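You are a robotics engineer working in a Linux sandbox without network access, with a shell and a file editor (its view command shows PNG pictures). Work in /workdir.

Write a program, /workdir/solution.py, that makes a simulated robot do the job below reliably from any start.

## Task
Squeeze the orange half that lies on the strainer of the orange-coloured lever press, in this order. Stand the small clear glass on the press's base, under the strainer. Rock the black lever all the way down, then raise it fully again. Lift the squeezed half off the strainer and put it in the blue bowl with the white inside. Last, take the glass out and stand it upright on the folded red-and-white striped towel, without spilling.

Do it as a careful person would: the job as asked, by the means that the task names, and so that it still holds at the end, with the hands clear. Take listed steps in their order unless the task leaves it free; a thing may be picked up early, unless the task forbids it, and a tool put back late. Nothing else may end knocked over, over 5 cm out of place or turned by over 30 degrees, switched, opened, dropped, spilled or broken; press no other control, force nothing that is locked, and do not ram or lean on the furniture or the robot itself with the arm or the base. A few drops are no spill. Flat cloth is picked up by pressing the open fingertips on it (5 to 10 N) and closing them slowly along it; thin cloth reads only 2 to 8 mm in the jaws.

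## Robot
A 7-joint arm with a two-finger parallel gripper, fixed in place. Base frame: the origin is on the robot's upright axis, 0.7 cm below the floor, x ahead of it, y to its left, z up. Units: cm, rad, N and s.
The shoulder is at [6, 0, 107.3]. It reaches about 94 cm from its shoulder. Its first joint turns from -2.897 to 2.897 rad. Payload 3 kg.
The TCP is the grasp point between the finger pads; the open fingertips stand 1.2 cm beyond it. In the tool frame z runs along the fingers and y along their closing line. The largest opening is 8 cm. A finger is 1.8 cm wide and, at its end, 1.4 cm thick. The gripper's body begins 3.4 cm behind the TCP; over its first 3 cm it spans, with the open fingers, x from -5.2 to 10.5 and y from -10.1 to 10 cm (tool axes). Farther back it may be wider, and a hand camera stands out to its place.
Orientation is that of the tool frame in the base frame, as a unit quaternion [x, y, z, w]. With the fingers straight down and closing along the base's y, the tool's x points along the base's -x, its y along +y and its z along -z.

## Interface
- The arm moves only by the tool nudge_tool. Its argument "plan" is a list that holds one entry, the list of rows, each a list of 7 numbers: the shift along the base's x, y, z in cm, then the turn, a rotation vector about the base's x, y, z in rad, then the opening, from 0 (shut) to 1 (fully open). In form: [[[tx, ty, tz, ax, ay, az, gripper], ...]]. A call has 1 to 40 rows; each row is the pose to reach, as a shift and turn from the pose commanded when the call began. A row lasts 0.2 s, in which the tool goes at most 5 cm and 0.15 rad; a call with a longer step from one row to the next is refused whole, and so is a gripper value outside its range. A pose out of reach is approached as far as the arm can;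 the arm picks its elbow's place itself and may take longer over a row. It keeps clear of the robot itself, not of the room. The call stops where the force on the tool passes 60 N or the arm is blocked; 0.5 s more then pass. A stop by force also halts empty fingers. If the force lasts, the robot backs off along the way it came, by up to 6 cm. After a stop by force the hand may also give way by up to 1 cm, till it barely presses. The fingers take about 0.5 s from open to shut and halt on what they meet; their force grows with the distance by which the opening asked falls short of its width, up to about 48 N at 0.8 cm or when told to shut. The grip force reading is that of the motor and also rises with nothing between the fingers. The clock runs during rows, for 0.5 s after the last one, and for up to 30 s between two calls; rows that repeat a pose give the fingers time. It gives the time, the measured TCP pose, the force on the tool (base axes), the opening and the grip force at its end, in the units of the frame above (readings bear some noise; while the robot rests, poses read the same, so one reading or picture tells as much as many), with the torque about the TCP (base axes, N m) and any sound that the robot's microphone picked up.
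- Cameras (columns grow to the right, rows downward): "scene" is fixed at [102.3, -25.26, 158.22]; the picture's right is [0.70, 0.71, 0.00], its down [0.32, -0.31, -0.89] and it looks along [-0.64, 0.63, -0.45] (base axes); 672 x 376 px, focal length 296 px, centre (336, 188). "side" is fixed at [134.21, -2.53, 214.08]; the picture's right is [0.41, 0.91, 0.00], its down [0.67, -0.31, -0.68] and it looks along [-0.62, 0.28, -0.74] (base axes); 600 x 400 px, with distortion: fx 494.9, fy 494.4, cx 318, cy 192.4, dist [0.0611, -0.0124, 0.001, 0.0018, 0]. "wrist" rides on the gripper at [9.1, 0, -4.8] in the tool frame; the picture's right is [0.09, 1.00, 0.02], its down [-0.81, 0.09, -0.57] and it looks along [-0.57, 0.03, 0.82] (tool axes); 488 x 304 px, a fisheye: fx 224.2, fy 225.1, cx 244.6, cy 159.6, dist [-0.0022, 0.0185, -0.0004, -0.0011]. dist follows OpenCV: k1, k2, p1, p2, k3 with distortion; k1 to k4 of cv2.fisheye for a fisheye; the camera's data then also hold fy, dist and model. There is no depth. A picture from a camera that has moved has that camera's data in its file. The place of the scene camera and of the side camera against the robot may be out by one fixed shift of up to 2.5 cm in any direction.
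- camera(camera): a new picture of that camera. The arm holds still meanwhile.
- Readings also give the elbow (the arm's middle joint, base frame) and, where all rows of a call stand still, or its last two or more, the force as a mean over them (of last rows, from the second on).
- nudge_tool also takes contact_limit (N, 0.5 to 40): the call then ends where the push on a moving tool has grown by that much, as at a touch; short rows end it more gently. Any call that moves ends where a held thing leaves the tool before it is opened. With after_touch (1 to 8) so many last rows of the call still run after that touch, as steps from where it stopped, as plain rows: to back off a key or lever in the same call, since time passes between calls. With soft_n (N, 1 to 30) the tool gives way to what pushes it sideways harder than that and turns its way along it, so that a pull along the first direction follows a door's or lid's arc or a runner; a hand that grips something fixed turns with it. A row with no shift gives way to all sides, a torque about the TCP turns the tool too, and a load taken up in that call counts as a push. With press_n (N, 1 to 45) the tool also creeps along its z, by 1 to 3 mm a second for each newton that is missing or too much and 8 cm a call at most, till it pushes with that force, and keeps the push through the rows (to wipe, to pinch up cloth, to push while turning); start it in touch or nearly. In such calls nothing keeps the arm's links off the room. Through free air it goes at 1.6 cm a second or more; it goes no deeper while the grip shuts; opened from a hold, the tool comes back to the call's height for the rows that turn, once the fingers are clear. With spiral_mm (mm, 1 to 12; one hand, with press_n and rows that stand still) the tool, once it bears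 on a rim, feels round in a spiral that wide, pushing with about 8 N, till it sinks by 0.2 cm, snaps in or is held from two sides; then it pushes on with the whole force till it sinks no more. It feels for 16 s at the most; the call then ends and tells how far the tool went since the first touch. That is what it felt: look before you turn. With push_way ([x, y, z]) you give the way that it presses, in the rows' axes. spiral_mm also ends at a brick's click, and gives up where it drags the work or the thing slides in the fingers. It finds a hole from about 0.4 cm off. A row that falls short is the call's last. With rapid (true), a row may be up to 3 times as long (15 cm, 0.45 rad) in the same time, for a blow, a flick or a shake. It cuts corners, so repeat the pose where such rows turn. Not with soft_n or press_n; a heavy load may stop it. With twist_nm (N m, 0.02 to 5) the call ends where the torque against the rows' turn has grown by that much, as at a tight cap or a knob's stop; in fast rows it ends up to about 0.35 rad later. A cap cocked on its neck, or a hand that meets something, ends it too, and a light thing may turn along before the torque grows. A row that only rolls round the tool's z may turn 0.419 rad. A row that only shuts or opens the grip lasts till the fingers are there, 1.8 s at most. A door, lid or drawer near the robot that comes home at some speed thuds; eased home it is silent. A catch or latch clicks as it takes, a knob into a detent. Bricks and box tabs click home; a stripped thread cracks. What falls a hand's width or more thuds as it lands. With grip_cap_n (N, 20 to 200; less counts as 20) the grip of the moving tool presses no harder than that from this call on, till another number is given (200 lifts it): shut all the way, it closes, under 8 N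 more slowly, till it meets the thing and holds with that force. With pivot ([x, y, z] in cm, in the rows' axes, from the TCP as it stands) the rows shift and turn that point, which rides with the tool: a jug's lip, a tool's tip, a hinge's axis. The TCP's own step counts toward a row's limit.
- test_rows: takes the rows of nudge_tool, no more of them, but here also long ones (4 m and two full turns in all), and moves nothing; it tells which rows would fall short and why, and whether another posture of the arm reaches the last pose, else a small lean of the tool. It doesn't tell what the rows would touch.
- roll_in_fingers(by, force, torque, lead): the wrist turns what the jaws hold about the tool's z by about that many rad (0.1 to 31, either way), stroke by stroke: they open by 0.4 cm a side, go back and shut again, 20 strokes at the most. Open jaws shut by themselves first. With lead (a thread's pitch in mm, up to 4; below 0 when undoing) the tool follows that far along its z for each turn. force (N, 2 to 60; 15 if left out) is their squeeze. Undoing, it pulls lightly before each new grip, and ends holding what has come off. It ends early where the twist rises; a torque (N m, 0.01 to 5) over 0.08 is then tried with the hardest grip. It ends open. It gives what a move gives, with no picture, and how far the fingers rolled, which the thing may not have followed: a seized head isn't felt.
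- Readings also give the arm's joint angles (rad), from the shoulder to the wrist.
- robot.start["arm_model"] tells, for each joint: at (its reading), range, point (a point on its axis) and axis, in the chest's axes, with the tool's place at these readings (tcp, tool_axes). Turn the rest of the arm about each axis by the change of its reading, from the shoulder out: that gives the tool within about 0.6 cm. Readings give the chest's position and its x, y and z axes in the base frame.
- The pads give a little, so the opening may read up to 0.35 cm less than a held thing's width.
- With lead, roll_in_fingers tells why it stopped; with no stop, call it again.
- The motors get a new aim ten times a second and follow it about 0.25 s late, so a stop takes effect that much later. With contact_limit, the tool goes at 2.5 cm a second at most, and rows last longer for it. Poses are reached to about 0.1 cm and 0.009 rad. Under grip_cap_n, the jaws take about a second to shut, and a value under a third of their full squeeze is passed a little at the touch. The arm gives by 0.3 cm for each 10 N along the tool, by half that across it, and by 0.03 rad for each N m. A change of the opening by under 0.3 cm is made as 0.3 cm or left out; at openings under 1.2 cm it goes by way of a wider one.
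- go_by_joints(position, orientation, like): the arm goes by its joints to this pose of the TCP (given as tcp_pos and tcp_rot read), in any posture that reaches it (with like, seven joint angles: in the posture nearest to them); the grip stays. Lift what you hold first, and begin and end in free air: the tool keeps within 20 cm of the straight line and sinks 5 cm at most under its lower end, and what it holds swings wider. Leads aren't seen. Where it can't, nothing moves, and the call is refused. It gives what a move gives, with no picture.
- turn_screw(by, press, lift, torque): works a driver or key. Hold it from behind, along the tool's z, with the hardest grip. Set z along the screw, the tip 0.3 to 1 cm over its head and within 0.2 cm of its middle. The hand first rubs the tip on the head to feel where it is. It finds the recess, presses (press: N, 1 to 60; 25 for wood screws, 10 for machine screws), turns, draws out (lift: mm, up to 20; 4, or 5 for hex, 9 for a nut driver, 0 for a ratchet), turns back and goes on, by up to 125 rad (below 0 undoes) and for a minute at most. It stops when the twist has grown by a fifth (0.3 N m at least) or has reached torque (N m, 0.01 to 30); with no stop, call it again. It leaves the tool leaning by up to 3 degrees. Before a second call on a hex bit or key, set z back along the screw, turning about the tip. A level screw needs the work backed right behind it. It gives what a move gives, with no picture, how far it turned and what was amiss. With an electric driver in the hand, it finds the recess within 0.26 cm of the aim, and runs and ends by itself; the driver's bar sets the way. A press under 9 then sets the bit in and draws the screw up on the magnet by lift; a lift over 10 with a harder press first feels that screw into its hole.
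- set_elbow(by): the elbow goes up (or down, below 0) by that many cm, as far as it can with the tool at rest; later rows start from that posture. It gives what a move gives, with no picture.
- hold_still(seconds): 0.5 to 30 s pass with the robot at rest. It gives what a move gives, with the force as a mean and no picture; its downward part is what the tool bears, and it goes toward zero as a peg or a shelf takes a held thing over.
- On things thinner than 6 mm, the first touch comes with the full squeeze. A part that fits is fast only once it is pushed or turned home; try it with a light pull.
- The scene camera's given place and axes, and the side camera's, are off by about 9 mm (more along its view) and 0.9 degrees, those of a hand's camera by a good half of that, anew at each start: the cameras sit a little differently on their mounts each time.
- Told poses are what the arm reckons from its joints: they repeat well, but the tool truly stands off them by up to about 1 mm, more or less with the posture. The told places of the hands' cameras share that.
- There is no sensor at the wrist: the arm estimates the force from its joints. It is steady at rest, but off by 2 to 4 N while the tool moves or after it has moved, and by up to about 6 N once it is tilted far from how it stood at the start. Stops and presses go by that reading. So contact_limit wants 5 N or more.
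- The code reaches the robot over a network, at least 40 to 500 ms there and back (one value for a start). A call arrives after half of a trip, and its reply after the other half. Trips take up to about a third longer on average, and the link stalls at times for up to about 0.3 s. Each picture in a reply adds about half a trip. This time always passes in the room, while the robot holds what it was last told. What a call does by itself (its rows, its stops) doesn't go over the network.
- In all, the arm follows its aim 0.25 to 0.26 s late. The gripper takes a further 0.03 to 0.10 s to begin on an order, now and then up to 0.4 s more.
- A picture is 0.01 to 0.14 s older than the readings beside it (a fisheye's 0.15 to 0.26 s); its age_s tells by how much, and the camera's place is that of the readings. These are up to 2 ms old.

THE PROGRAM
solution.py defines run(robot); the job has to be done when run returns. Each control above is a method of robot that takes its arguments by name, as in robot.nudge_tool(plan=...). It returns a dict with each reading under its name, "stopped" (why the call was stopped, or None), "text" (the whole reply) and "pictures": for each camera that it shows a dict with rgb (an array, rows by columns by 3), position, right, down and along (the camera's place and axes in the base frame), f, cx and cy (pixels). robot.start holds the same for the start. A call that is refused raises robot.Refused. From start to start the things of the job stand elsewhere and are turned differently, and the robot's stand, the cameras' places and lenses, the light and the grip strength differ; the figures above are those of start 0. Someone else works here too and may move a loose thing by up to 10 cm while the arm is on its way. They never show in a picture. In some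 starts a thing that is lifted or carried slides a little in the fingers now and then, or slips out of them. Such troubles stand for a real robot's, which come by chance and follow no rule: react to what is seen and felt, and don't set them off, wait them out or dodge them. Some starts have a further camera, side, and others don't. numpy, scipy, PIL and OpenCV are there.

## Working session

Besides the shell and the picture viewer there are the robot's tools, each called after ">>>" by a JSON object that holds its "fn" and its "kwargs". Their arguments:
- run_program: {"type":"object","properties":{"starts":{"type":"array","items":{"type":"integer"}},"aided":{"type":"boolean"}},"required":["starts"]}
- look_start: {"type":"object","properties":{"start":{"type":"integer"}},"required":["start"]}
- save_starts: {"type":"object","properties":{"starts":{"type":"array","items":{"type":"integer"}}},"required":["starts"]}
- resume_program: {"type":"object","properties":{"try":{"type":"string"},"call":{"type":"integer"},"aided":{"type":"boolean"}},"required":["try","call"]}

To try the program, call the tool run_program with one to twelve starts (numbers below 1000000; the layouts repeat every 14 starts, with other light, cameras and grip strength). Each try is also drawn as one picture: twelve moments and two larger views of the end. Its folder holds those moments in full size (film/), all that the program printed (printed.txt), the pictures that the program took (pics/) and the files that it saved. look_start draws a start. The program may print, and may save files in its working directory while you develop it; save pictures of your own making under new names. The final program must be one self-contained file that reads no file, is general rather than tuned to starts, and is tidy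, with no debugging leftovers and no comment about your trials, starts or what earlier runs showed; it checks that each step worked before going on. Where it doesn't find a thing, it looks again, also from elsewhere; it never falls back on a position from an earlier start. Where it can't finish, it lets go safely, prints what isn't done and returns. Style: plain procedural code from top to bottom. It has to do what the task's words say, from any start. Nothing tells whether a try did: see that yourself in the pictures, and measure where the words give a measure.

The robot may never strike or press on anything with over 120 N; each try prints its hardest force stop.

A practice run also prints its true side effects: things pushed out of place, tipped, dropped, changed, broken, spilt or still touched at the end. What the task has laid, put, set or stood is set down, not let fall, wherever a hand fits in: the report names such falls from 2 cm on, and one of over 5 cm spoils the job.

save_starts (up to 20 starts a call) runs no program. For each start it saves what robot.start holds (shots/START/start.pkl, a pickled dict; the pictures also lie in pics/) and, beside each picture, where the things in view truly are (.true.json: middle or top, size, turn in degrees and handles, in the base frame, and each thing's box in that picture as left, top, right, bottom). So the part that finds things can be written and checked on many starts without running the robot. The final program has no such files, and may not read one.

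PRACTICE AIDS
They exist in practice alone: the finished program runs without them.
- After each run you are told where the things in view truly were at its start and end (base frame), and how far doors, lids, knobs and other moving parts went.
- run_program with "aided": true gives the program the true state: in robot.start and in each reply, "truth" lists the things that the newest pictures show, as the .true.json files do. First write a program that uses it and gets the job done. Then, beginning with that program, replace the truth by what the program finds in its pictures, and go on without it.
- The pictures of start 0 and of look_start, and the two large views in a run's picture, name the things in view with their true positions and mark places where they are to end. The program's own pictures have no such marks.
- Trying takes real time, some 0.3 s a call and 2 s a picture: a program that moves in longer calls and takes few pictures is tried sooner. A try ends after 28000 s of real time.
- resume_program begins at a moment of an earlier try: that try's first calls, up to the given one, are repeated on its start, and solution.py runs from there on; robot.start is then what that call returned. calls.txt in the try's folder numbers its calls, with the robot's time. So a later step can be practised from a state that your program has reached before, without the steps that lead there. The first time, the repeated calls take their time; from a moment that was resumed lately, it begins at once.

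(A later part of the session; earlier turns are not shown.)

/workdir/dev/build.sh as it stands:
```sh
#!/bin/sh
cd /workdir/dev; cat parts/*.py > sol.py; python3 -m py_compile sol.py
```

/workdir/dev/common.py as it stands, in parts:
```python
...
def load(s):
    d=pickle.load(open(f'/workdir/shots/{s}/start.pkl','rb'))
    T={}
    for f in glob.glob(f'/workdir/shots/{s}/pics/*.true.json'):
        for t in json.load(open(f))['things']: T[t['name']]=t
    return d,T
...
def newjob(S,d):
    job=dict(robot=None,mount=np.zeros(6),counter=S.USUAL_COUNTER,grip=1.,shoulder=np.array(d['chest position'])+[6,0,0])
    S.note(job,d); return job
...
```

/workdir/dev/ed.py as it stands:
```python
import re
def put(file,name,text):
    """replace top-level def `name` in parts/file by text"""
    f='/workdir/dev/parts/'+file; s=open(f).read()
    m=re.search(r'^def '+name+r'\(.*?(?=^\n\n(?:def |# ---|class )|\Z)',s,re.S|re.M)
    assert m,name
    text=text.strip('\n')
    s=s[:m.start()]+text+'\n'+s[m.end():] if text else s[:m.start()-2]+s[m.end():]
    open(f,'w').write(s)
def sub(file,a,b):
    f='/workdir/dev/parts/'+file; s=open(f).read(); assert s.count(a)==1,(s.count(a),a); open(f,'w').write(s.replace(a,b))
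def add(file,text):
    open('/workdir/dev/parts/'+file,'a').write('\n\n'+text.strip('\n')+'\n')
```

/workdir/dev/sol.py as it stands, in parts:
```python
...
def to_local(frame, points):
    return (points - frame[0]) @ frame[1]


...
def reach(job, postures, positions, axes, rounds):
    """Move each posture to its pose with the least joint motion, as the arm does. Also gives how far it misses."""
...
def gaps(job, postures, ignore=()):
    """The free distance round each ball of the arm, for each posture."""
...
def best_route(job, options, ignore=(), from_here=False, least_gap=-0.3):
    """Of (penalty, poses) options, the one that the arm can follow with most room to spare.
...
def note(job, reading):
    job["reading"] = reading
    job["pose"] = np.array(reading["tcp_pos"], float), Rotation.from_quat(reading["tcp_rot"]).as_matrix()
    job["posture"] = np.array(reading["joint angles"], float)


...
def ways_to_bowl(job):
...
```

```bash
cd /workdir/dev; cat show.py common.py pics.py; python3 show.py 8; ls ../runs/008_start5; cat ../runs/008_start5/printed.txt
```

```text
from common import *
import sys
from scipy.spatial.transform import Rotation as Rot
def runlog(n): return pickle.load(open(sorted(glob.glob('/workdir/runs/%03d_*'%int(n)))[0]+'/log.pkl','rb'))
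if __name__=='__main__':
  L=runlog(sys.argv[1]); a,b=(int(sys.argv[2]),int(sys.argv[3])) if len(sys.argv)>3 else (0,999)
  if a<0: a+=len(L)
  for i,(n,k,d) in enumerate(L):
    if not(a<=i<=b) or i==0: continue
    P=d['job'].get('press') or (np.zeros(3),np.eye(3)); s='>'.join(x.split(':')[0][:9]+(':'+x.split(':')[1] if j==len(d['stack'][:2])-1 or j==0 else '') for j,x in enumerate(d['stack'][:2]))
    if 'tcp_pos' in d:
        R=P[1].T@Rot.from_quat(d['tcp_rot']).as_matrix()
        print(i,s,n[:2],'p',np.round((d['tcp_pos']-P[0])@P[1],1),'yp',round(np.degrees(np.arctan2(-R[0,2],R[1,2]))),round(np.degrees(np.arcsin(-R[2,2]))),'F',np.round(np.array(d['ft_force'])@P[1]).astype(int),'o',d['opening'],(d['stopped'] or '').replace('the force on the tool changed by as much as was asked','TOUCH').split('; the comm')[0][8:150],*[l for l in d['text'].split('\n') if 'heard' in l])
    else:
        print(i,s,n[:3],k.get('camera',''),d['stopped'] or '',*[f"{t['name'][:6]}{np.round((t['centre']-P[0])@P[1],1)}t{t['tilt']}" for t in d.get('truth') or [] if t['name'] in('juice glass','orange half')],*[f"lev {t['now']}" for t in d.get('truth') or [] if 'lever' in t['name'] and t['now']!=-62])
import pickle, json, glob, numpy as np
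def load(s):
    d=pickle.load(open(f'/workdir/shots/{s}/start.pkl','rb'))
    T={}
    for f in glob.glob(f'/workdir/shots/{s}/pics/*.true.json'):
        for t in json.load(open(f))['things']: T[t['name']]=t
    return d,T
import cv2
def project(p,P):
    P=np.asarray(P,float); d=P-p['position']
    x=d@p['right']; y=d@p['down']; z=d@p['along']
    k=p.get('dist'); m=p.get('model'); fy=p.get('fy',p['f'])
    if m=='fisheye':
        r=np.hypot(x,y)+1e-9; th=np.arctan2(r,z); t2=th*th
        s=th*(1+t2*(k[0]+t2*(k[1]+t2*(k[2]+t2*k[3]))))/r
        a,b=x*s,y*s; ok=th<1.35
    else:
        zz=np.maximum(z,1e-3); a,b=x/zz,y/zz; ok=(z>1)&(a*a+b*b<2.5)
        if k is not None:
            r2=np.minimum(a*a+b*b,2.5); s=1+r2*(k[0]+r2*(k[1]+r2*k[4]))
            a,b=a*s+2*k[2]*a*b+k[3]*(r2+2*a*a), b*s+k[2]*(r2+2*b*b)+2*k[3]*a*b
    uv=np.stack([p['cx']+p['f']*a,p['cy']+fy*b],-1)
    uv[~ok]=-1e4
    return uv
def ray(p,uv):
    uv=np.asarray(uv,float); fy=p.get('fy',p['f'])
    a=(uv[...,0]-p['cx'])/p['f']; b=(uv[...,1]-p['cy'])/fy
    k=p.get('dist'); m=p.get('model')
    if m=='fisheye':
        r=np.hypot(a,b)+1e-9; th=r.copy()
        for _ in range(8):
            t2=th*th; th=r/(1+t2*(k[0]+t2*(k[1]+t2*(k[2]+t2*k[3]))))
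        x,y,z=a/r*np.sin(th),b/r*np.sin(th),np.cos(th)
    else:
        x,y=a,b
        if k is not None:
            for _ in range(8):
                r2=x*x+y*y; s=1+r2*(k[0]+r2*(k[1]+r2*k[4]))
                x,y=(a-2*k[2]*x*y-k[3]*(r2+2*x*x))/s,(b-k[2]*(r2+2*y*y)-2*k[3]*x*y)/s
        z=np.ones_like(x)
    d=x[...,None]*p['right']+y[...,None]*p['down']+z[...,None]*p['along']
    return d/np.linalg.norm(d,axis=-1,keepdims=True)
def onplane(p,uv,z):
    d=ray(p,uv); return p['position']+d*((z-p['position'][2])/d[...,2])[...,None]
def topview(p,z,c,ang,hw,hh,res):
    u=np.array([np.cos(ang),np.sin(ang),0]); v=np.array([-np.sin(ang),np.cos(ang),0])
    X,Y=np.meshgrid(np.arange(-hw,hw,res),np.arange(hh,-hh,-res))
    P=np.array([c[0],c[1],z])+X[...,None]*u+Y[...,None]*v
    uv=project(p,P).astype(np.float32)-0.5
    return cv2.remap(p['rgb'],uv[...,0],uv[...,1],cv2.INTER_LINEAR)
def save(name,img): cv2.imwrite(name,np.ascontiguousarray(img[...,::-1]) if img.ndim==3 else img)
def tile(ims,n):
    h=max(i.shape[0] for i in ims); w=max(i.shape[1] for i in ims)
    M=np.zeros((h*((len(ims)+n-1)//n),w*n,3),np.uint8)
    for k,i in enumerate(ims):
        if i.ndim==2: i=np.dstack([i]*3)
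        M[k//n*h:k//n*h+i.shape[0],k%n*w:k%n*w+i.shape[1]]=i
    return M
def tri(obs):
    A=np.zeros((3,3));b=np.zeros(3)
    for p,uv in obs:
        d=ray(p,uv); M=np.eye(3)-np.outer(d,d); A+=M; b+=M@p['position']
    X=np.linalg.solve(A,b); return X,[float(np.round(np.linalg.norm(project(p,X[None])[0]-uv),1)) for p,uv in obs]
np.set_printoptions(precision=2,suppress=True,linewidth=200)
def newjob(S,d):
    job=dict(robot=None,mount=np.zeros(6),counter=S.USUAL_COUNTER,grip=1.,shoulder=np.array(d['chest position'])+[6,0,0])
    S.note(job,d); return job
def truepress(S,T):
    ax=T['citrus press lever']['axis']; pv=np.array(T['citrus press lever']['pivot']); h=np.array(T['citrus press lever']['handles'][0])
    a=np.angle(np.exp(1j*np.arctan2(ax[1],ax[0]))*2+np.exp(1j*np.radians(T['citrus press stand']['yaw']))+np.exp(1j*(np.arctan2(*(pv-h)[1::-1])-np.pi/2)))
    return np.array(T['citrus press stand']['top']),S.turn_z(a)
from common import *
import sys
L=pickle.load(open(glob.glob('/workdir/runs/'+sys.argv[1]+'*')[0]+'/log.pkl','rb'))
ims=[]
sel=[int(x) for x in sys.argv[3:]]
for i,(n,k,d) in enumerate(L):
    if n=='camera' and (not sel or i in sel):
        for c,p in d['pictures'].items():
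            im=p['rgb'].copy()
            if c!='wrist':
                uv=project(p,np.array([tcp]))[0]; x=int(np.clip(uv[0]-81,0,im.shape[1]-163)); y=int(np.clip(uv[1]-55,0,im.shape[0]-101)); im=cv2.resize(im[y:y+101,x:x+163],(488,304),interpolation=cv2.INTER_CUBIC)
            cv2.putText(im,str(i),(5,20),0,0.7,(255,255,0),2); ims.append(im)
    if 'tcp_pos' in d: tcp=d['tcp_pos']
save('/workdir/dev/z.png',tile(ims,int(sys.argv[2])))
1 survey:549>look_at:521 go p [  5.6 -26.4  41.4] yp -96 90 F [0 0 0] o 8.0 
2 survey:549>look_at:521 nu p [  5.6 -26.4  41.4] yp 93 90 F [ 1  0 -1] o 8.0 
3 survey:549>look_at:521 cam wrist  juice [-20.5  -9.4   1.4]t0 orange[ 0.4  1.  13.9]t0
4 survey:549>look_at:521 go p [ 12.1 -14.9  30. ] yp 130 90 F [ 0  2 -2] o 8.0 
5 survey:549>look_at:521 nu p [ 12.  -15.   30.1] yp -32 90 F [ 1  1 -1] o 8.0 
6 survey:549>look_at:521 cam wrist  juice [-20.5 -10.2   1.4]t0 orange[-0.4  1.7 13.9]t0
7 survey:549>look_at:521 go p [  2.4 -13.4  19. ] yp 3 85 F [ 1 -1  0] o 8.0 
8 survey:549>look_at:521 nu p [  2.4 -13.4  19. ] yp 4 85 F [ 1 -1  0] o 8.0 
9 survey:549>look_at:521 cam wrist  juice [-20.5 -10.2   1.4]t0 orange[-0.4  1.7 13.9]t0
10 survey:549>look_at:521 go p [-23.7 -18.7  41.3] yp 23 55 F [ 0 -1  2] o 8.0 
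11 survey:549>look_at:521 go p [-14.6 -15.2  21.2] yp -163 90 F [2 0 0] o 8.0 
12 survey:549>look_at:521 nu p [-14.8 -15.4  21.5] yp -163 90 F [ 1  1 -4] o 8.0 
13 survey:549>look_at:521 cam wrist  juice [-20.5 -10.2   1.4]t0 orange[-0.4  1.7 13.9]t0
14 survey:549>look_at:521 go p [-20.2 -15.3  25.6] yp -150 84 F [ 1 -1 -1] o 8.0 
15 survey:549>look_at:521 nu p [-20.1 -15.4  25.5] yp -157 84 F [ 1  0 -1] o 8.0 
16 survey:549>look_at:521 cam wrist  juice [-20.5 -10.2   1.4]t0 orange[-0.4  1.7 13.9]t0
17 survey:549>look_at:521 go p [-19.3 -14.7  22.3] yp 66 85 F [1 0 0] o 8.0 
18 survey:549>look_at:521 nu p [-19.2 -14.8  22.3] yp 66 85 F [1 0 0] o 8.0 
19 survey:549>look_at:521 cam wrist  juice [-20.5 -10.2   1.4]t0 orange[-0.4  1.7 13.9]t0
20 survey:549>look_at:521 go p [-26.3 -16.8  20.7] yp 43 86 F [ 2  1 -1] o 8.0 
21 survey:549>look_at:521 go p [-33.3 -19.8  19. ] yp 16 85 F [ 1  2 -1] o 8.0 
22 survey:549>look_at:521 nu p [-33.2 -20.   19. ] yp 18 85 F [ 0  2 -1] o 8.0 
23 survey:549>look_at:521 cam wrist  juice [-20.5 -10.2   1.4]t0 orange[-0.4  1.7 13.9]t0
24 stand_gla:627>pick_up_g:609 go p [-24.9 -21.5  15.8] yp -45 46 F [-1  1  0] o 8.0 
25 stand_gla:627>pick_up_g:609 go p [-24.9 -22.8  16.9] yp -21 10 F [-2  1  1] o 8.0 
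26 stand_gla:627>pick_up_g:609 nu p [-24.9 -22.7  16.9] yp -22 10 F [-2  3  2] o 8.0 
27 stand_gla:627>pick_up_g:614 nu p [-24.9 -22.7  16.9] yp -21 10 F [-2  1  2] o 8.0 
28 stand_gla:627>pick_up_g:615 cam wrist  juice [-20.3 -11.1   2.5]t0 orange[ 0.   0.4 15. ]t0
29 stand_gla:627>pick_up_g:614 nu p [-24.2 -20.9   9.9] yp -22 10 F [-1  1  2] o 8.0 
30 stand_gla:627>pick_up_g:615 cam wrist  juice [-20.3 -11.1   2.5]t0 orange[ 0.   0.4 15. ]t0
31 stand_gla:627>pick_up_g:614 nu p [-22.8 -17.6   5.4] yp -21 10 F [-3  1  3] o 8.0 
32 stand_gla:627>pick_up_g:615 cam wrist  juice [-20.3 -11.1   2.5]t0 orange[ 0.   0.4 15. ]t0
33 stand_gla:627>pick_up_g:620 nu p [-20.5 -11.6   4.9] yp -21 10 F [-1  3  2] o 8.0 
34 stand_gla:627>pick_up_g:621 nu p [-20.5 -11.6   4.9] yp -22 10 F [-1  3  3] o 6.24 
35 stand_gla:631>glide:289 nu p [-20.5 -11.6   8.9] yp -22 10 F [-3  1 -1] o 6.24 
36 stand_gla:633>look:404 cam wrist  juice [-20.3 -11.1   6.5]t0 orange[ 0.   0.4 15. ]t0
37 stand_gla:631>glide:289 nu p [-20.5 -11.6   8.9] yp -22 10 F [-3  1 -1] o 6.24 
38 stand_gla:633>look:404 cam wrist  juice [-20.3 -11.1   6.5]t0 orange[ 0.   0.4 15. ]t0
39 stand_gla:631>glide:289 nu p [ -6.3 -10.9   8.8] yp -30 10 F [-3  0  0] o 6.24 
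40 stand_gla:633>look:404 cam wrist  juice [ -6.  -10.3   6.4]t1 orange[ 0.   0.4 15. ]t0
41 stand_gla:631>glide:289 nu p [-3.8 -6.6  8.9] yp -30 10 F [-2 -1  0] o 6.24 
42 stand_gla:633>look:404 cam wrist  juice [-3.4 -6.   6.6]t0 orange[ 0.   0.4 15. ]t0
43 stand_gla:634>feel_towa:296 nu p [-3.8 -6.5  6.9] yp -30 10 F [-4  1  3] o 6.24 in row 14: TOUCH
44 stand_gla:634>feel_towa:296 nu p [-3.8 -6.5  6.9] yp -30 10 F [-3  2  3] o 6.24 in row 3: TOUCH
45 stand_gla:636>glide:289 nu p [-3.8 -6.6  7.5] yp -30 10 F [-3  2  0] o 6.24 
46 stand_gla:637>feel_towa:296 nu p [-0.3 -0.5  7.4] yp -30 10 F [-3  0  0] o 6.24 
47 stand_gla:638>feel_towa:296 nu p [-0.3 -0.4  6.9] yp -30 10 F [-3  1  0] o 6.24 in row 9: TOUCH
48 stand_gla:638>feel_towa:296 nu p [-0.2 -0.4  6.9] yp -30 10 F [-4  1  2] o 6.24 in row 3: TOUCH
49 stand_gla:639>set_grip:306 nu p [-0.2 -0.4  6.9] yp -30 10 F [-4  1  1] o 8.0 
50 stand_gla:641>glide:289 nu p [ -6.3 -10.9   8.8] yp -30 10 F [-1  3  1] o 8.0 
51 stand_gla:642>look:404 cam wrist  juice [0.1 0.1 4.5]t0 orange[ 0.   0.4 15. ]t0
52 stand_gla:643>glide:289 nu p [ -6.3 -10.9  14.9] yp -30 10 F [-1  2  0] o 8.0 
53 rock_leve:705>begin_rou:336 go p [-11.3  -7.7  34.5] yp -35 16 F [-2  1  0] o 8.0 
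54 rock_leve:705>begin_rou:336 go p [-17.1 -12.3  54.5] yp -22 24 F [-2  2  0] o 8.0 
55 rock_leve:705>begin_rou:336 go p [-5.9 -7.8 51.3] yp -28 50 F [-2  2  2] o 8.0 
56 rock_leve:705>begin_rou:336 go p [ 0.  -6.8 49.1] yp 0 70 F [-2  0 -1] o 8.0 
57 rock_leve:705>begin_rou:336 nu p [-0.1 -6.8 49. ] yp 0 70 F [-1  1  1] o 8.0 
58 rock_leve:709>look:404 cam wrist  juice [0.1 0.1 4.5]t0 orange[ 0.   0.4 15. ]t0
59 rock_leve:710>feel_towa:296 nu p [ 0.  -4.1 41.6] yp 0 70 F [-1  0  1] o 8.0 
60 rock_leve:711>set_grip:306 nu p [ 0.1 -4.1 41.6] yp 0 70 F [0 0 2] o 2.59 
61 rock_leve:713>follow:272 nu p [  0.  -17.4  21.6] yp 0 66 F [ 2  1 10] o 2.59 
62 rock_leve:718>follow:272 nu p [ -0.  -17.4  21.2] yp 0 66 F [ 1  1 11] o 2.58 
63 rock_leve:718>follow:272 nu p [  0.  -17.4  20.9] yp 0 66 F [ 1  1 11] o 2.58 
64 rock_leve:718>follow:272 nu p [  0.  -17.5  20.5] yp 0 67 F [ 0 -1 11] o 2.58  heard: thud
65 rock_leve:718>follow:272 nu p [  0.  -17.4  20.2] yp 0 67 F [ 1  2 10] o 2.58 
66 rock_leve:718>follow:272 nu p [  0.  -17.5  19.8] yp 0 67 F [ 2  2 10] o 2.58 
67 rock_leve:718>follow:272 nu p [  0.  -17.5  19.5] yp 0 66 F [ 0  2 12] o 2.58 
68 rock_leve:718>follow:272 nu p [  0.  -17.5  19.3] yp 0 67 F [ 1 -2 14] o 2.58 
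69 rock_leve:718>follow:272 nu p [  0.  -17.5  19.3] yp 0 67 F [ 2 -2 21] o 2.58 
70 rock_leve:718>follow:272 nu p [  0.  -17.5  19.3] yp 0 67 F [ 2 -3 28] o 2.58 
71 rock_leve:721 ho p [  0.  -17.4  19.3] yp 1 67 F [ 1 -2 28] o 2.58 
72 rock_leve:722>look:404 cam wrist  juice [0.1 0.1 4.5]t0 orange[ 0.   0.4 14.9]t0 lev 0.0
73 rock_leve:724>follow:272 nu p [ 0.  -4.2 41.4] yp 0 70 F [ 1 -6  0] o 2.59 
74 rock_leve:725>look:404 cam wrist  juice [0.1 0.1 4.5]t0 orange[ 0.   0.4 15. ]t0
75 rock_leve:726>set_grip:306 nu p [ 0.  -4.3 41.4] yp 0 70 F [-2  1  0] o 7.96 
76 rock_leve:727>glide:289 nu p [-0.  -6.6 49.2] yp 0 70 F [-2 -1 -1] o 7.96 
77 rock_leve:728>look:404 cam wrist  juice [0.1 0.1 4.5]t0 orange[ 0.   0.4 15. ]t0
78 move_oran:751>begin_rou:336 go p [ 21.5 -10.   59.2] yp -18 41 F [-2  0  1] o 7.96 
79 move_oran:751>begin_rou:336 go p [ 43.3 -23.4  62.3] yp -29 17 F [-1  2  3] o 7.96 
80 move_oran:751>begin_rou:336 go p [  0.  -10.6  17.3] yp 0 45 F [-3  0  2] o 7.96 
81 move_oran:751>begin_rou:336 nu p [  0.1 -10.6  17.2] yp 0 45 F [-2  0  2] o 7.96 
82 move_oran:754>look:404 cam wrist  juice [0.1 0.1 4.5]t0 orange[ 0.   0.4 15. ]t0
83 move_oran:755>feel_towa:296 nu p [-0.   0.4 17.2] yp 0 45 F [-1  0  2] o 7.96 
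84 move_oran:756>feel_towa:296 nu p [ 0.   0.3 15.4] yp 0 45 F [-2 -1  2] o 7.96 in row 17: TOUCH
85 move_oran:756>feel_towa:296 nu p [-0.   0.3 15.4] yp 0 45 F [-2 -1  2] o 7.96 in row 5: TOUCH
86 move_oran:757>glide:289 nu p [-0.1  0.4 15.5] yp 0 45 F [-2  0  1] o 7.96 
87 move_oran:758>set_grip:306 nu p [-0.1  0.4 15.5] yp 0 45 F [-2 -1  1] o 6.22 
88 move_oran:759>glide:289 nu p [ -0.  -10.7  17.2] yp 0 45 F [-1  2  0] o 6.21 
89 move_oran:761>look:404 cam wrist  juice [0.1 0.1 4.5]t0 orange[ -0.1 -10.7  16.7]t0
90  ho p [ -0.  -10.7  17.1] yp 0 45 F [-1  1  1] o 6.21 
91  cam wrist  juice [0.1 0.1 4.5]t0 orange[ -0.1 -10.7  16.7]t0
92  cam scene  juice [0.1 0.1 4.5]t0 orange[ -0.1 -10.7  16.7]t0
calls.txt
film
film.png
log.pkl
pics
printed.txt
sol.txt
solution.py
Traceback (most recent call last):
  File "/workdir/dev/harness.py", line 26, in go
    try: S.run(r)
         ~~~~~^^^
  File "/workdir/dev/sol.py", line 798, in run
    step(job)
    ~~~~^^^^^
  File "/workdir/dev/sol.py", line 766, in move_orange_to_bowl
    route = best_route(job, options, from_here=True)[0]
            ~~~~~~~~~~~~~~~~~~~~~~~~~~~~~~~~~~~~~~~~^^^
TypeError: 'NoneType' object is not subscriptable
cpu 8
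```

View /workdir/start0/pics/000_scene.png

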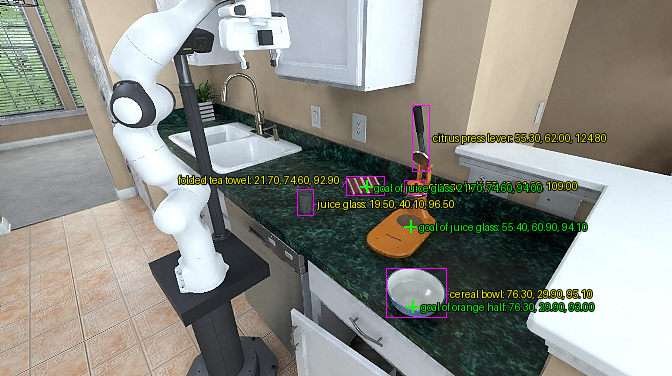

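```bash
cd /workdir/dev; python3 pics.py 008 3 3 6 9 13 16 19 23 28 30 32 40 51
```

```text
(no output)
```

View /workdir/dev/z.png

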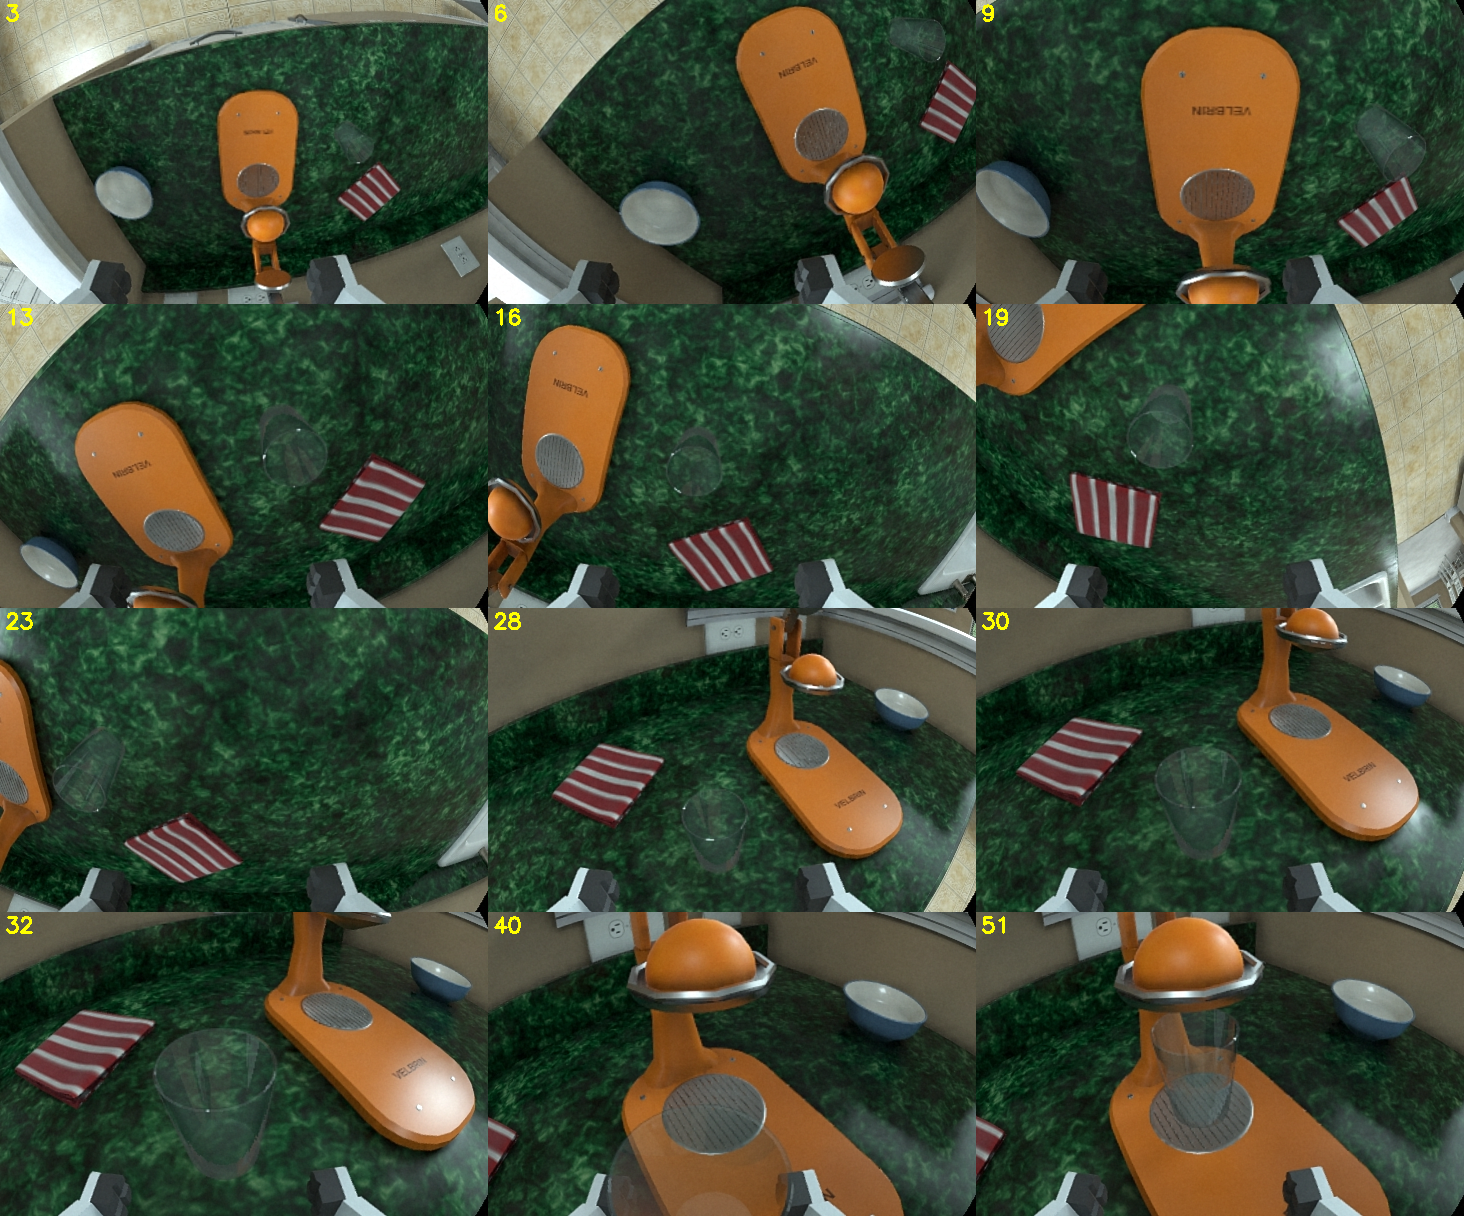

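```bash
cd /workdir/dev; cat >> common.py <<'EOF'
def runlog(n): return pickle.load(open(sorted(glob.glob('/workdir/runs/%03d_*'%int(n)))[0]+'/log.pkl','rb'))
def jobat(S,L,i):
    """job as it was at call i"""
    d=L[0][2]; job=newjob(S,d); low,high=np.array(d['arm_model']['range'],float).T; low[3]=S.STRAIGHT_ELBOW
    job.update(low=low,high=high); job['glass height']=S.GLASS_HEIGHT
    p=d['pictures']['wrist']; eye=np.array(p['position']),np.c_[p['right'],p['down'],p['along']]
    job['eye']=S.to_local(job['pose'],eye[0]),job['pose'][1].T@eye[1]
    for n,k,d in L[1:i+1]:
        if 'tcp_pos' in d: S.note(job,d)
    if i: job.update(L[i][2]['job'])
    return job
def truthat(L,i):
    T={}
    for n,k,d in L[:i+1]:
        for t in d.get('truth') or []: T[t['name']]=t
    return T
EOF
cat > t12.py <<'EOF'
from common import *
import sol as S
L=runlog(8); job=jobat(S,L,89)
print(S.to_local(job['room'],job['bowl']),S.to_local(job['press'],job['bowl']),np.linalg.norm(job['bowl']-job['shoulder']))
for pen,poses in S.ways_to_bowl(job)[::2]:
    p=poses[-1]
    q,miss=S.reach(job,np.array([job['posture']]),p[0][None],p[1][None],40)
    g=S.gaps(job,q)[0]; g2=S.gaps(job,q,('bowl',))[0]
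    print(round(pen,2),miss.round(3),g.argmin(),g.min().round(1),g2.argmin(),g2.min().round(1),q[0])
print(truthat(L,89)['cereal bowl'])
EOF
python3 t12.py
```

```text
[-11.62  26.76   0.  ] [32.02  0.14 -2.  ] 76.19922637402561
0.0 [0.] 31 -2.6 0 2.3 [-1.1   0.56 -0.13  1.77  0.16  0.37 -0.11]
0.42 [0.] 31 -2.6 0 1.9 [-1.03  0.6  -0.23  1.65  0.21  0.6  -0.13]
0.94 [0.] 31 -2.6 10 0.4 [-1.01  0.67 -0.27  1.47  0.22  0.89 -0.12]
1.82 [0.] 31 -1.7 0 2.6 [-1.26  0.53  0.03  1.86 -0.06  0.16  0.04]
4.08 [0.] 31 -0.6 28 1.9 [-1.32  0.54  0.03  1.9  -0.49 -0.08  0.43]
0.35 [0.] 31 -2.6 0 2.3 [-1.28  0.56  0.06  1.73 -0.43  0.45  0.69]
0.77 [0.] 31 -2.6 0 1.9 [-1.1   0.59 -0.14  1.64 -0.07  0.62  0.43]
1.29 [0.] 31 -2.6 10 1.1 [-1.04  0.67 -0.22  1.46  0.11  0.89  0.3 ]
2.16 [0.] 31 -1.7 0 2.5 [-1.31  0.54  0.07  1.78 -0.72  0.32  0.95]
4.43 [0.] 31 -0.6 28 1.9 [-1.3   0.53  0.03  1.78 -1.21  0.23  1.41]
0.35 [0.] 31 -2.6 10 0.6 [-1.07  0.57 -0.17  1.72  0.53  0.48 -0.75]
0.77 [0.] 31 -2.6 10 0.2 [-1.01  0.61 -0.27  1.62  0.42  0.67 -0.63]
1.29 [0.] 31 -2.6 9 -0.5 [-1.    0.68 -0.31  1.46  0.3   0.92 -0.52]
2.16 [0.] 31 -1.7 10 1.0 [-1.2   0.54 -0.    1.79  0.65  0.31 -0.91]
4.43 [0.] 31 -0.6 11 1.5 [-1.77  0.61  0.61  1.9   0.22  0.01 -0.71]
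0.7 [0.] 31 -2.6 0 1.9 [-1.31  0.59  0.14  1.64 -0.63  0.66  1.18]
1.12 [0.] 31 -2.6 0 1.7 [-1.29  0.62  0.11  1.57 -0.4   0.76  0.98]
1.64 [0.] 31 -2.6 0 1.2 [-1.18  0.67 -0.04  1.43 -0.08  0.93  0.76]
2.51 [0.] 31 -1.7 0 2.2 [-1.33  0.57  0.16  1.69 -0.89  0.61  1.39]
4.78 [0.] 31 -0.6 28 1.9 [-1.35  0.54  0.2   1.72 -1.23  0.61  1.67]
0.7 [0.] 9 -2.9 9 -2.9 [-1.    0.61 -0.31  1.63  0.76  0.7  -1.24]
1.12 [0.] 31 -2.6 9 -2.3 [-0.98  0.64 -0.34  1.55  0.57  0.8  -1.07]
1.64 [0.] 31 -2.6 9 -1.6 [-0.98  0.7  -0.35  1.42  0.38  0.97 -0.92]
2.51 [0.] 9 -3.3 9 -3.3 [-1.01  0.58 -0.3   1.68  0.98  0.65 -1.43]
4.78 [0.] 9 -3.9 9 -3.9 [-1.02  0.56 -0.3   1.72  1.28  0.65 -1.69]
1.13 [0.] 31 -2.6 0 1.2 [-1.3   0.67  0.2   1.48 -0.69  0.95  1.6 ]
1.55 [0.] 31 -2.6 0 1.1 [-1.29  0.68  0.16  1.44 -0.48  0.97  1.45]
2.08 [0.] 31 -2.6 0 0.9 [-1.27  0.7   0.1   1.37 -0.22  1.03  1.27]
2.95 [0.] 31 -1.7 0 1.3 [-1.3   0.66  0.23  1.5  -0.88  0.98  1.73]
5.22 [0.] 31 -0.6 0 1.4 [-1.3   0.65  0.28  1.52 -1.1   1.05  1.88]
{'name': 'cereal bowl', 'centre': [31.2, -69.9, 93.4], 'size': [15.0, 14.3, 5.9], 'yaw': 70.0, 'tilt': 0, 'foot_top_z': [90.4, 96.4]}
```

```bash
cd /workdir/dev; python3 - <<'EOF'
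from ed import *
sub('g_task.py','route = best_route(job, options, from_here=True)[0]','route = best_route(job, options, ("bowl",), from_here=True)[0]')
EOF
./build.sh
```

```text
(no output)
```

>>> {"fn": "run_program", "kwargs": {"starts": [5,0,4,8], "aided": true}}

```text
start 5: the program ran to its end; ended at 269 s after 123 calls; force stops 0; side effects: none; picture: runs/009_start5/film.png
truly, at the start (base frame, cm): juice glass middle [63.2, -27.0, 94.9], turned -125.0 degrees; citrus press stand top [55.2, -48.7, 92.4], turned -139.0 degrees; citrus press lever middle [55.9, -49.6, 123.2], turned to -62.0 degrees (shut -62.0, open 0.0); orange half middle [55.4, -49.0, 107.4], turned -49.0 degrees; cereal bowl middle [31.2, -69.9, 93.4], turned 70.0 degrees; folded tea towel middle [86.0, -33.7, 91.3], turned -92.0 degrees
truly, at the end (base frame, cm): juice glass middle [86.6, -33.2, 96.6], turned -100.0 degrees; citrus press stand top [55.2, -48.7, 92.4], turned -139.0 degrees; citrus press lever middle [55.9, -49.6, 123.2], turned to -62.0 degrees (shut -62.0, open 0.0); orange half middle [31.7, -69.1, 92.8], turned -113.0 degrees; cereal bowl middle [31.7, -68.9, 93.4], turned 70.0 degrees; folded tea towel middle [86.0, -33.7, 91.3], turned -92.0 degrees; citrus press middle [51.4, -44.4, 101.8], turned -139.0 degrees; outlet reset button middle [117.6, -23.7, 112.6], slid to -0.0 (shut 0.0, open 0.2); outlet test button middle [118.7, -22.4, 112.6], slid to -0.0 (shut 0.0, open 0.2)
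truly, parts that move: citrus press lever turns from -62 (shut) to 0 (open) degrees: -62 at the start, -62 to 0 on the way, -62 at the end; flatware drawer slides from 0 (shut) to 440 (open) mm: 0 at the start, 0 to 0 on the way, 0 at the end; outlet reset button slides from 0 (shut) to 2 (open) mm: -0 at the start, -0 to -0 on the way, -0 at the end; outlet test button slides from 0 (shut) to 2 (open) mm: -0 at the start, -0 to -0 on the way, -0 at the end
Done.
cpu 11

start 0: the program ran to its end; ended at 216 s after 124 calls; force stops 0; side effects: none; picture: runs/009_start0/film.png
truly, at the start (base frame, cm): juice glass middle [19.5, 40.1, 96.5], turned -15.0 degrees; citrus press stand top [55.4, 60.9, 94.1], turned 6.0 degrees; citrus press lever middle [55.3, 62.0, 124.8], turned to -62.0 degrees (shut -62.0, open 0.0); orange half middle [55.4, 61.2, 109.0], turned 96.0 degrees; cereal bowl middle [76.3, 29.9, 95.1], turned -45.0 degrees; folded tea towel middle [21.7, 74.6, 92.9], turned -128.0 degrees
truly, at the end (base frame, cm): juice glass middle [21.7, 74.7, 98.2], turned 69.0 degrees; citrus press stand top [55.4, 60.9, 94.1], turned 6.0 degrees; citrus press lever middle [55.3, 62.0, 124.8], turned to -62.0 degrees (shut -62.0, open 0.0); orange half middle [76.4, 30.2, 94.4], turned 21.0 degrees; cereal bowl middle [76.3, 30.0, 95.1], turned -45.0 degrees; folded tea towel middle [21.7, 74.6, 92.9], turned -128.0 degrees; outlet reset button middle [5.4, 89.1, 114.3], slid to -0.0 (shut 0.0, open 0.2); outlet test button middle [3.7, 89.2, 114.3], slid to -0.0 (shut 0.0, open 0.2); citrus press middle [56.0, 55.2, 103.5], turned 6.0 degrees
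truly, parts that move: citrus press lever turns from -62 (shut) to 0 (open) degrees: -62 at the start, -62 to 0 on the way, -62 at the end; flatware drawer slides from 0 (shut) to 440 (open) mm: 0 at the start, 0 to 0 on the way, 0 at the end; dishwasher start button slides from 0 (shut) to 3 (open) mm: -0 at the start, -0 to -0 on the way, -0 at the end; outlet reset button slides from 0 (shut) to 2 (open) mm: -0 at the start, -0 to -0 on the way, -0 at the end; outlet test button slides from 0 (shut) to 2 (open) mm: -0 at the start, -0 to -0 on the way, -0 at the end
Done.
cpu 11

start 4: the program ran to its end; ended at 192 s after 113 calls; force stops 1, the hardest at 60 N; side effects: cereal bowl tipped; orange half on the floor; cereal bowl was pushed out of place; cereal bowl is still touched; picture: runs/009_start4/film.png
truly, at the start (base frame, cm): juice glass middle [65.7, -23.4, 94.9], turned -36.0 degrees; citrus press stand top [61.3, -59.8, 92.6], turned -129.0 degrees; citrus press lever middle [62.2, -60.5, 123.4], turned to -62.0 degrees (shut -62.0, open 0.0); orange half middle [61.5, -60.0, 107.6], turned -39.0 degrees; cereal bowl middle [33.6, -85.1, 93.6], turned -104.0 degrees; folded tea towel middle [88.0, -34.4, 91.5], turned 132.0 degrees
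truly, at the end (base frame, cm): juice glass middle [62.9, -63.2, 96.9], turned -50.0 degrees; citrus press stand top [62.1, -61.3, 92.6], turned -130.0 degrees; citrus press lever middle [63.0, -62.0, 123.4], turned to -62.0 degrees (shut -62.0, open 0.0); orange half middle [33.3, 3.2, 1.3], turned -128.0 degrees; cereal bowl middle [60.2, -56.2, 98.5], turned 70.0 degrees; folded tea towel middle [88.0, -34.4, 91.5], turned 132.0 degrees; citrus press middle [57.7, -57.7, 102.1], turned -130.0 degrees; flatware drawer middle [40.8, -57.0, 73.4], slid to 0.0 (shut 0.0, open 44.0)
truly, parts that move: citrus press lever turns from -62 (shut) to 0 (open) degrees: -62 at the start, -62 to 0 on the way, -62 at the end; flatware drawer slides from 0 (shut) to 440 (open) mm: 0 at the start, 0 to 0 on the way, 0 at the end
Stopped: glass lost. Not done: standing the glass on the towel.
cpu 9

start 8: the program ran to its end; ended at 253 s after 135 calls; force stops 0; side effects: none; picture: runs/009_start8/film.png
truly, at the start (base frame, cm): juice glass middle [7.6, 61.1, 96.2], turned 8.0 degrees; citrus press stand top [23.8, 45.2, 93.5], turned -34.0 degrees; citrus press lever middle [24.4, 46.2, 124.3], turned to -62.0 degrees (shut -62.0, open 0.0); orange half middle [23.9, 45.5, 108.5], turned 56.0 degrees; cereal bowl middle [42.6, 35.9, 94.5], turned 118.0 degrees; folded tea towel middle [-0.5, 80.7, 92.4], turned 150.0 degrees
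truly, at the end (base frame, cm): juice glass middle [26.3, 36.9, 98.2], turned -62.0 degrees; citrus press stand top [23.8, 45.2, 93.5], turned -34.0 degrees; citrus press lever middle [24.5, 46.2, 124.3], turned to -62.0 degrees (shut -62.0, open 0.0); orange half middle [42.8, 36.0, 93.9], turned 79.0 degrees; cereal bowl middle [42.6, 35.9, 94.5], turned 118.0 degrees; folded tea towel middle [-0.5, 80.7, 92.4], turned 150.0 degrees; citrus press middle [20.6, 40.5, 103.0], turned -34.0 degrees; outlet reset button middle [10.5, 108.4, 113.8], slid to -0.0 (shut 0.0, open 0.2)
truly, parts that move: citrus press lever turns from -62 (shut) to 0 (open) degrees: -62 at the start, -62 to 0 on the way, -62 at the end; flatware drawer slides from 0 (shut) to 440 (open) mm: 0 at the start, 0 to 0 on the way, 0 at the end; dishwasher start button slides from 0 (shut) to 3 (open) mm: -0 at the start, -0 to -0 on the way, -0 at the end; outlet reset button slides from 0 (shut) to 2 (open) mm: -0 at the start, -0 to -0 on the way, -0 at the end; outlet test button slides from 0 (shut) to 2 (open) mm: -0 at the start, -0 to -0 on the way, -0 at the end
Done.
cpu 23
```

```bash
cd /workdir/dev; python3 - <<'EOF'
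import re
s=open('common.py').read()
s=s.replace("def runlog(n): return pickle.load(open(sorted(glob.glob('/workdir/runs/%03d_*'%int(n)))[0]+'/log.pkl','rb'))",
"""def rundir(n):
    n=str(n)
    if n.startswith('/'): return n
    a,b=(n.split('.')+['*'])[:2]
    return sorted(glob.glob('/workdir/runs/%03d_start%s'%(int(a),b)))[0]
def runlog(n): return pickle.load(open(rundir(n)+'/log.pkl','rb'))""")
open('common.py','w').write(s)
s=open('show.py').read()
s=re.sub(r"def runlog.*\n","",s); open('show.py','w').write(s)
s=open('pics.py').read()
s=re.sub(r"L=pickle.*\n","L=runlog(sys.argv[1])\n",s); open('pics.py','w').write(s)
EOF
python3 show.py 9.4 -40 999; python3 show.py 9.8 -45 999
```

```text
74 rock_leve:725>look:404 cam wrist  juice [0.2 0.1 4.3]t0 orange[ 0.   0.3 15. ]t0
75 rock_leve:726>set_grip:306 nu p [-0.  -4.3 41.2] yp 0 51 F [ 0 -2  4] o 8.0 
76 rock_leve:727>glide:289 nu p [ 0.1 -9.  48. ] yp 0 49 F [0 0 3] o 8.0 
77 rock_leve:728>look:404 cam wrist  juice [0.2 0.1 4.3]t0 orange[ 0.   0.3 15. ]t0
78 move_oran:751>begin_rou:336 go p [ 10.6 -20.2  59.4] yp -18 34 F [ 1 -1  5] o 8.0 
79 move_oran:751>begin_rou:336 go p [ -0.  -10.7  17.2] yp 0 45 F [ 0 -1  4] o 8.0 
80 move_oran:751>begin_rou:336 nu p [ -0.  -10.7  17.2] yp 0 45 F [ 0 -1  4] o 8.0 
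81 move_oran:754>look:404 cam wrist  juice [0.2 0.1 4.3]t0 orange[ 0.   0.3 15. ]t0
82 move_oran:755>feel_towa:296 nu p [ 0.1  0.4 17.2] yp 0 45 F [-1 -1  5] o 8.0 
83 move_oran:756>feel_towa:296 nu p [-0.   0.3 15.4] yp 0 45 F [ 0 -1  6] o 7.98 in row 19: TOUCH
84 move_oran:756>feel_towa:296 nu p [-0.   0.3 15.3] yp 0 45 F [ 0 -1  6] o 8.0 in row 4: TOUCH
85 move_oran:757>glide:289 nu p [-0.   0.3 15.4] yp 0 45 F [1 0 4] o 8.0 
86 move_oran:758>set_grip:306 nu p [-0.   0.3 15.4] yp 0 45 F [ 1 -1  5] o 6.23 
87 move_oran:759>glide:289 nu p [  0.  -10.6  17.3] yp 0 45 F [-1 -2  2] o 6.23 
88 move_oran:761>look:404 cam wrist  juice [0.2 0.1 4.3]t0 orange[  0.  -10.7  16.9]t0
89 move_oran:767>glide:289 nu p [ 31.2 -10.1  15. ] yp -53 56 F [ 1 -1  0] o 6.23 
90 move_oran:769>look:404 cam wrist  juice [0.2 0.1 4.3]t0 orange[ 31.1 -10.2  14.6]t11
91 move_oran:772>glide:289 nu p [35.8 -6.5 11.4] yp -53 56 F [ 1 -1 -1] o 6.23 
92 move_oran:774>look:404 cam wrist  juice [0.2 0.1 4.3]t0 orange[35.7 -6.5 11. ]t11
93 move_oran:775>feel_towa:296 nu p [35.9 -6.4  2. ] yp -53 56 F [ 0 -2  3] o 6.23 in row 35: TOUCH
94 move_oran:775>feel_towa:296 nu p [35.9 -6.4  2. ] yp -53 56 F [ 2 -1  2] o 6.23 in row 3: TOUCH
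95 move_oran:776>set_grip:306 nu p [35.9 -6.4  2. ] yp -53 57 F [2 0 4] o 6.62 
96 move_oran:777>glide:289 nu p [35.9 -6.4 11.2] yp -54 56 F [ 1 -2 -2] o 6.62 
97 move_oran:778>look:404 cam wrist  juice [0.2 0.1 4.3]t0 orange[37.  -5.5  9.7]t1
98 move_oran:779>glide:289 nu p [ 31.2 -10.1  14.9] yp -53 56 F [ 1 -1 -4] o 6.62 
99 move_oran:780>look:404 cam wrist  juice [0.2 0.1 4.3]t0 orange[32.3 -9.1 13.4]t1
100 stand_gla:656>begin_rou:336 go p [ 18.9 -10.8  36.7] yp -45 30 F [ 1 -3 -2] o 6.65 
101 stand_gla:656>begin_rou:336 go p [  5.4 -17.2  46.2] yp -22 15 F [-1 -3  0] o 6.65 
102 stand_gla:656>begin_rou:336 go p [ -1.7 -11.6  23.9] yp -33 20 F [ 2 -2 -1] o 6.65 
103 stand_gla:656>begin_rou:336 go p [ -6.2 -10.8   9. ] yp -30 10 F [-1 -3  2] o 6.65  heard: thud
104 stand_gla:656>begin_rou:336 nu p [ -6.3 -10.9   9. ] yp -30 10 F [ 0 -1  1] o 6.65  heard: thud
105 stand_gla:658>look:404 cam wrist  juice [0.2 0.1 4.3]t0 orange[-31.3 -61.2 -91.3]t147
106 stand_gla:659>glide:289 nu p [-3.5 -6.   6.9] yp -30 10 F [ 1 -2  2] o 8.0 
107 stand_gla:660>feel_towa:296 nu p [-3.1 -5.2  7. ] yp -30 10 F [ 0 -4  5] o 7.98 in row 4: TOUCH
108 stand_gla:660>feel_towa:296 nu p [-3.1 -5.2  7. ] yp -30 10 F [ 1 -3  2] o 7.98 in row 2: TOUCH
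109 stand_gla:661>set_grip:306 nu p [-3.1 -5.2  7. ] yp -30 10 F [ 1 -1  2] o 0.0 
110 stand_gla:662>glide:289 nu p [-1.7 -2.4  7.4] yp -30 11 F [ 0 -8  5] o 0.0 in row 9: the force on the tool passed its limit at 60 N (the readings are from after the stop)
111  ho p [-1.7 -2.5  7.4] yp -30 11 F [ 1 -3  3] o 0.0 
112  cam wrist  juice [1.6 3.4 4.3]t0 orange[-31.2 -61.5 -91.3]t146
113  cam scene  juice [1.6 3.4 4.3]t0 orange[-31.2 -61.5 -91.3]t146
91 move_oran:751>begin_rou:336 nu p [-6.5 -8.6 17.1] yp -36 38 F [1 4 2] o 8.01 
92 move_oran:754>look:404 cam wrist  juice [-0.1 -0.1  4.7]t0 orange[-0.   0.4 15. ]t0
93 move_oran:755>feel_towa:296 nu p [ 0.   0.4 17.2] yp -36 38 F [1 1 0] o 8.01 
94 move_oran:756>feel_towa:296 nu p [ 0.   0.3 15.4] yp -36 38 F [2 4 4] o 7.99 in row 15: TOUCH
95 move_oran:756>feel_towa:296 nu p [ 0.   0.3 15.4] yp -36 38 F [3 3 2] o 7.99 in row 3: TOUCH
96 move_oran:757>glide:289 nu p [ 0.   0.3 15.5] yp -36 38 F [3 3 2] o 8.01 
97 move_oran:758>set_grip:306 nu p [ 0.   0.3 15.4] yp -36 38 F [0 2 2] o 6.23 
98 move_oran:759>glide:289 nu p [-6.5 -8.5 17.2] yp -36 38 F [2 3 0] o 6.23 
99 move_oran:761>look:404 cam wrist  juice [-0.1 -0.1  4.7]t0 orange[-6.4 -8.4 16.8]t1
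100 move_oran:767>glide:289 nu p [19.6 -3.1 15. ] yp -13 64 F [ 1  1 -1] o 6.23 
101 move_oran:769>look:404 cam wrist  juice [-0.1 -0.1  4.7]t0 orange[19.5 -3.3 14.6]t26
102 move_oran:772>glide:289 nu p [20.8  2.9 10.5] yp -11 64 F [ 2  3 -2] o 6.23 
103 move_oran:774>look:404 cam wrist  juice [-0.1 -0.1  4.7]t0 orange[20.8  2.7 10.1]t26
104 move_oran:775>feel_towa:296 nu p [20.8  2.9  2.2] yp -11 64 F [ 0  1 -1] o 6.23 in row 30: TOUCH
105 move_oran:775>feel_towa:296 nu p [20.8  2.9  2. ] yp -11 64 F [1 1 1] o 6.23 in row 3: TOUCH
106 move_oran:776>set_grip:306 nu p [20.7  2.9  2.1] yp -12 64 F [3 4 1] o 7.99 
107 move_oran:777>glide:289 nu p [20.9  2.7 10.5] yp -12 64 F [2 3 0] o 8.01 
108 move_oran:778>look:404 cam wrist  juice [-0.1 -0.1  4.7]t0 orange[20.9  3.   0.4]t0
109 move_oran:779>glide:289 nu p [19.6 -3.  14.9] yp -11 64 F [1 1 1] o 8.01 
110 move_oran:780>look:404 cam wrist  juice [-0.1 -0.1  4.7]t0 orange[20.9  3.   0.4]t0
111 stand_gla:656>begin_rou:336 go p [15.2 -8.8 14.7] yp -77 52 F [3 2 0] o 8.01 
112 stand_gla:656>begin_rou:336 go p [ 13.3 -12.5  27.5] yp -80 9 F [0 4 2] o 8.01 
113 stand_gla:656>begin_rou:336 go p [  3.8 -23.2  44.1] yp -89 -27 F [3 2 2] o 8.01 
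114 stand_gla:656>begin_rou:336 go p [ -2.4 -11.5  28.6] yp -57 -16 F [3 4 2] o 8.01 
115 stand_gla:656>begin_rou:336 go p [-8.1 -9.6  9.2] yp -40 10 F [3 4 3] o 8.01 
116 stand_gla:656>begin_rou:336 nu p [-8.2 -9.8  9.3] yp -40 10 F [1 3 1] o 8.01 
117 stand_gla:658>look:404 cam wrist  juice [-0.1 -0.1  4.7]t0 orange[20.9  3.   0.4]t0
118 stand_gla:659>glide:289 nu p [-4.5 -5.5  7.2] yp -40 10 F [1 4 2] o 8.01 
119 stand_gla:660>feel_towa:296 nu p [-0.4 -0.5  7.2] yp -40 10 F [1 1 3] o 8.01 
120 stand_gla:661>set_grip:306 nu p [-0.4 -0.5  7.2] yp -40 10 F [1 1 3] o 0.0 
121 stand_gla:662>glide:289 nu p [-8.2 -9.7  9.2] yp -40 10 F [1 3 1] o 0.0 
122 stand_gla:664>look:404 cam wrist  juice [ 6.7 -5.5  4.7]t0 orange[20.9  3.   0.4]t0
123 stand_gla:667>glide:289 nu p [-34.8   2.    9. ] yp 21 10 F [2 0 0] o 0.0 
124 stand_gla:669>look:404 cam wrist  juice [ 6.7 -5.5  4.7]t0 orange[20.9  3.   0.4]t0
125 stand_gla:672>glide:289 nu p [-39.7  15.2   8.5] yp 20 10 F [0 1 1] o 0.0 
126 stand_gla:674>look:404 cam wrist  juice [ 6.7 -5.5  4.7]t0 orange[20.9  3.   0.4]t0
127 stand_gla:675>feel_towa:296 nu p [-39.8  15.1   4.9] yp 20 10 F [3 0 2] o 0.0 
128 stand_gla:676>set_grip:306 nu p [-39.8  15.2   5. ] yp 21 10 F [0 1 0] o 8.01 
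129 stand_gla:677>glide:289 nu p [-37.1   7.7   4.9] yp 21 10 F [2 3 0] o 8.01 
130 stand_gla:678>look:404 cam wrist  juice [ 6.7 -5.5  4.7]t0 orange[20.9  3.   0.4]t0
131 stand_gla:679>glide:289 nu p [-34.8   2.1  15. ] yp 20 10 F [1 2 2] o 8.01 
132 stand_gla:680>look:404 cam wrist  juice [ 6.7 -5.5  4.7]t0 orange[20.9  3.   0.4]t0
133  ho p [-34.8   2.1  15. ] yp 21 10 F [1 1 2] o 8.01 
134  cam wrist  juice [ 6.7 -5.5  4.7]t0 orange[20.9  3.   0.4]t0
135  cam scene  juice [ 6.7 -5.5  4.7]t0 orange[20.9  3.   0.4]t0
```

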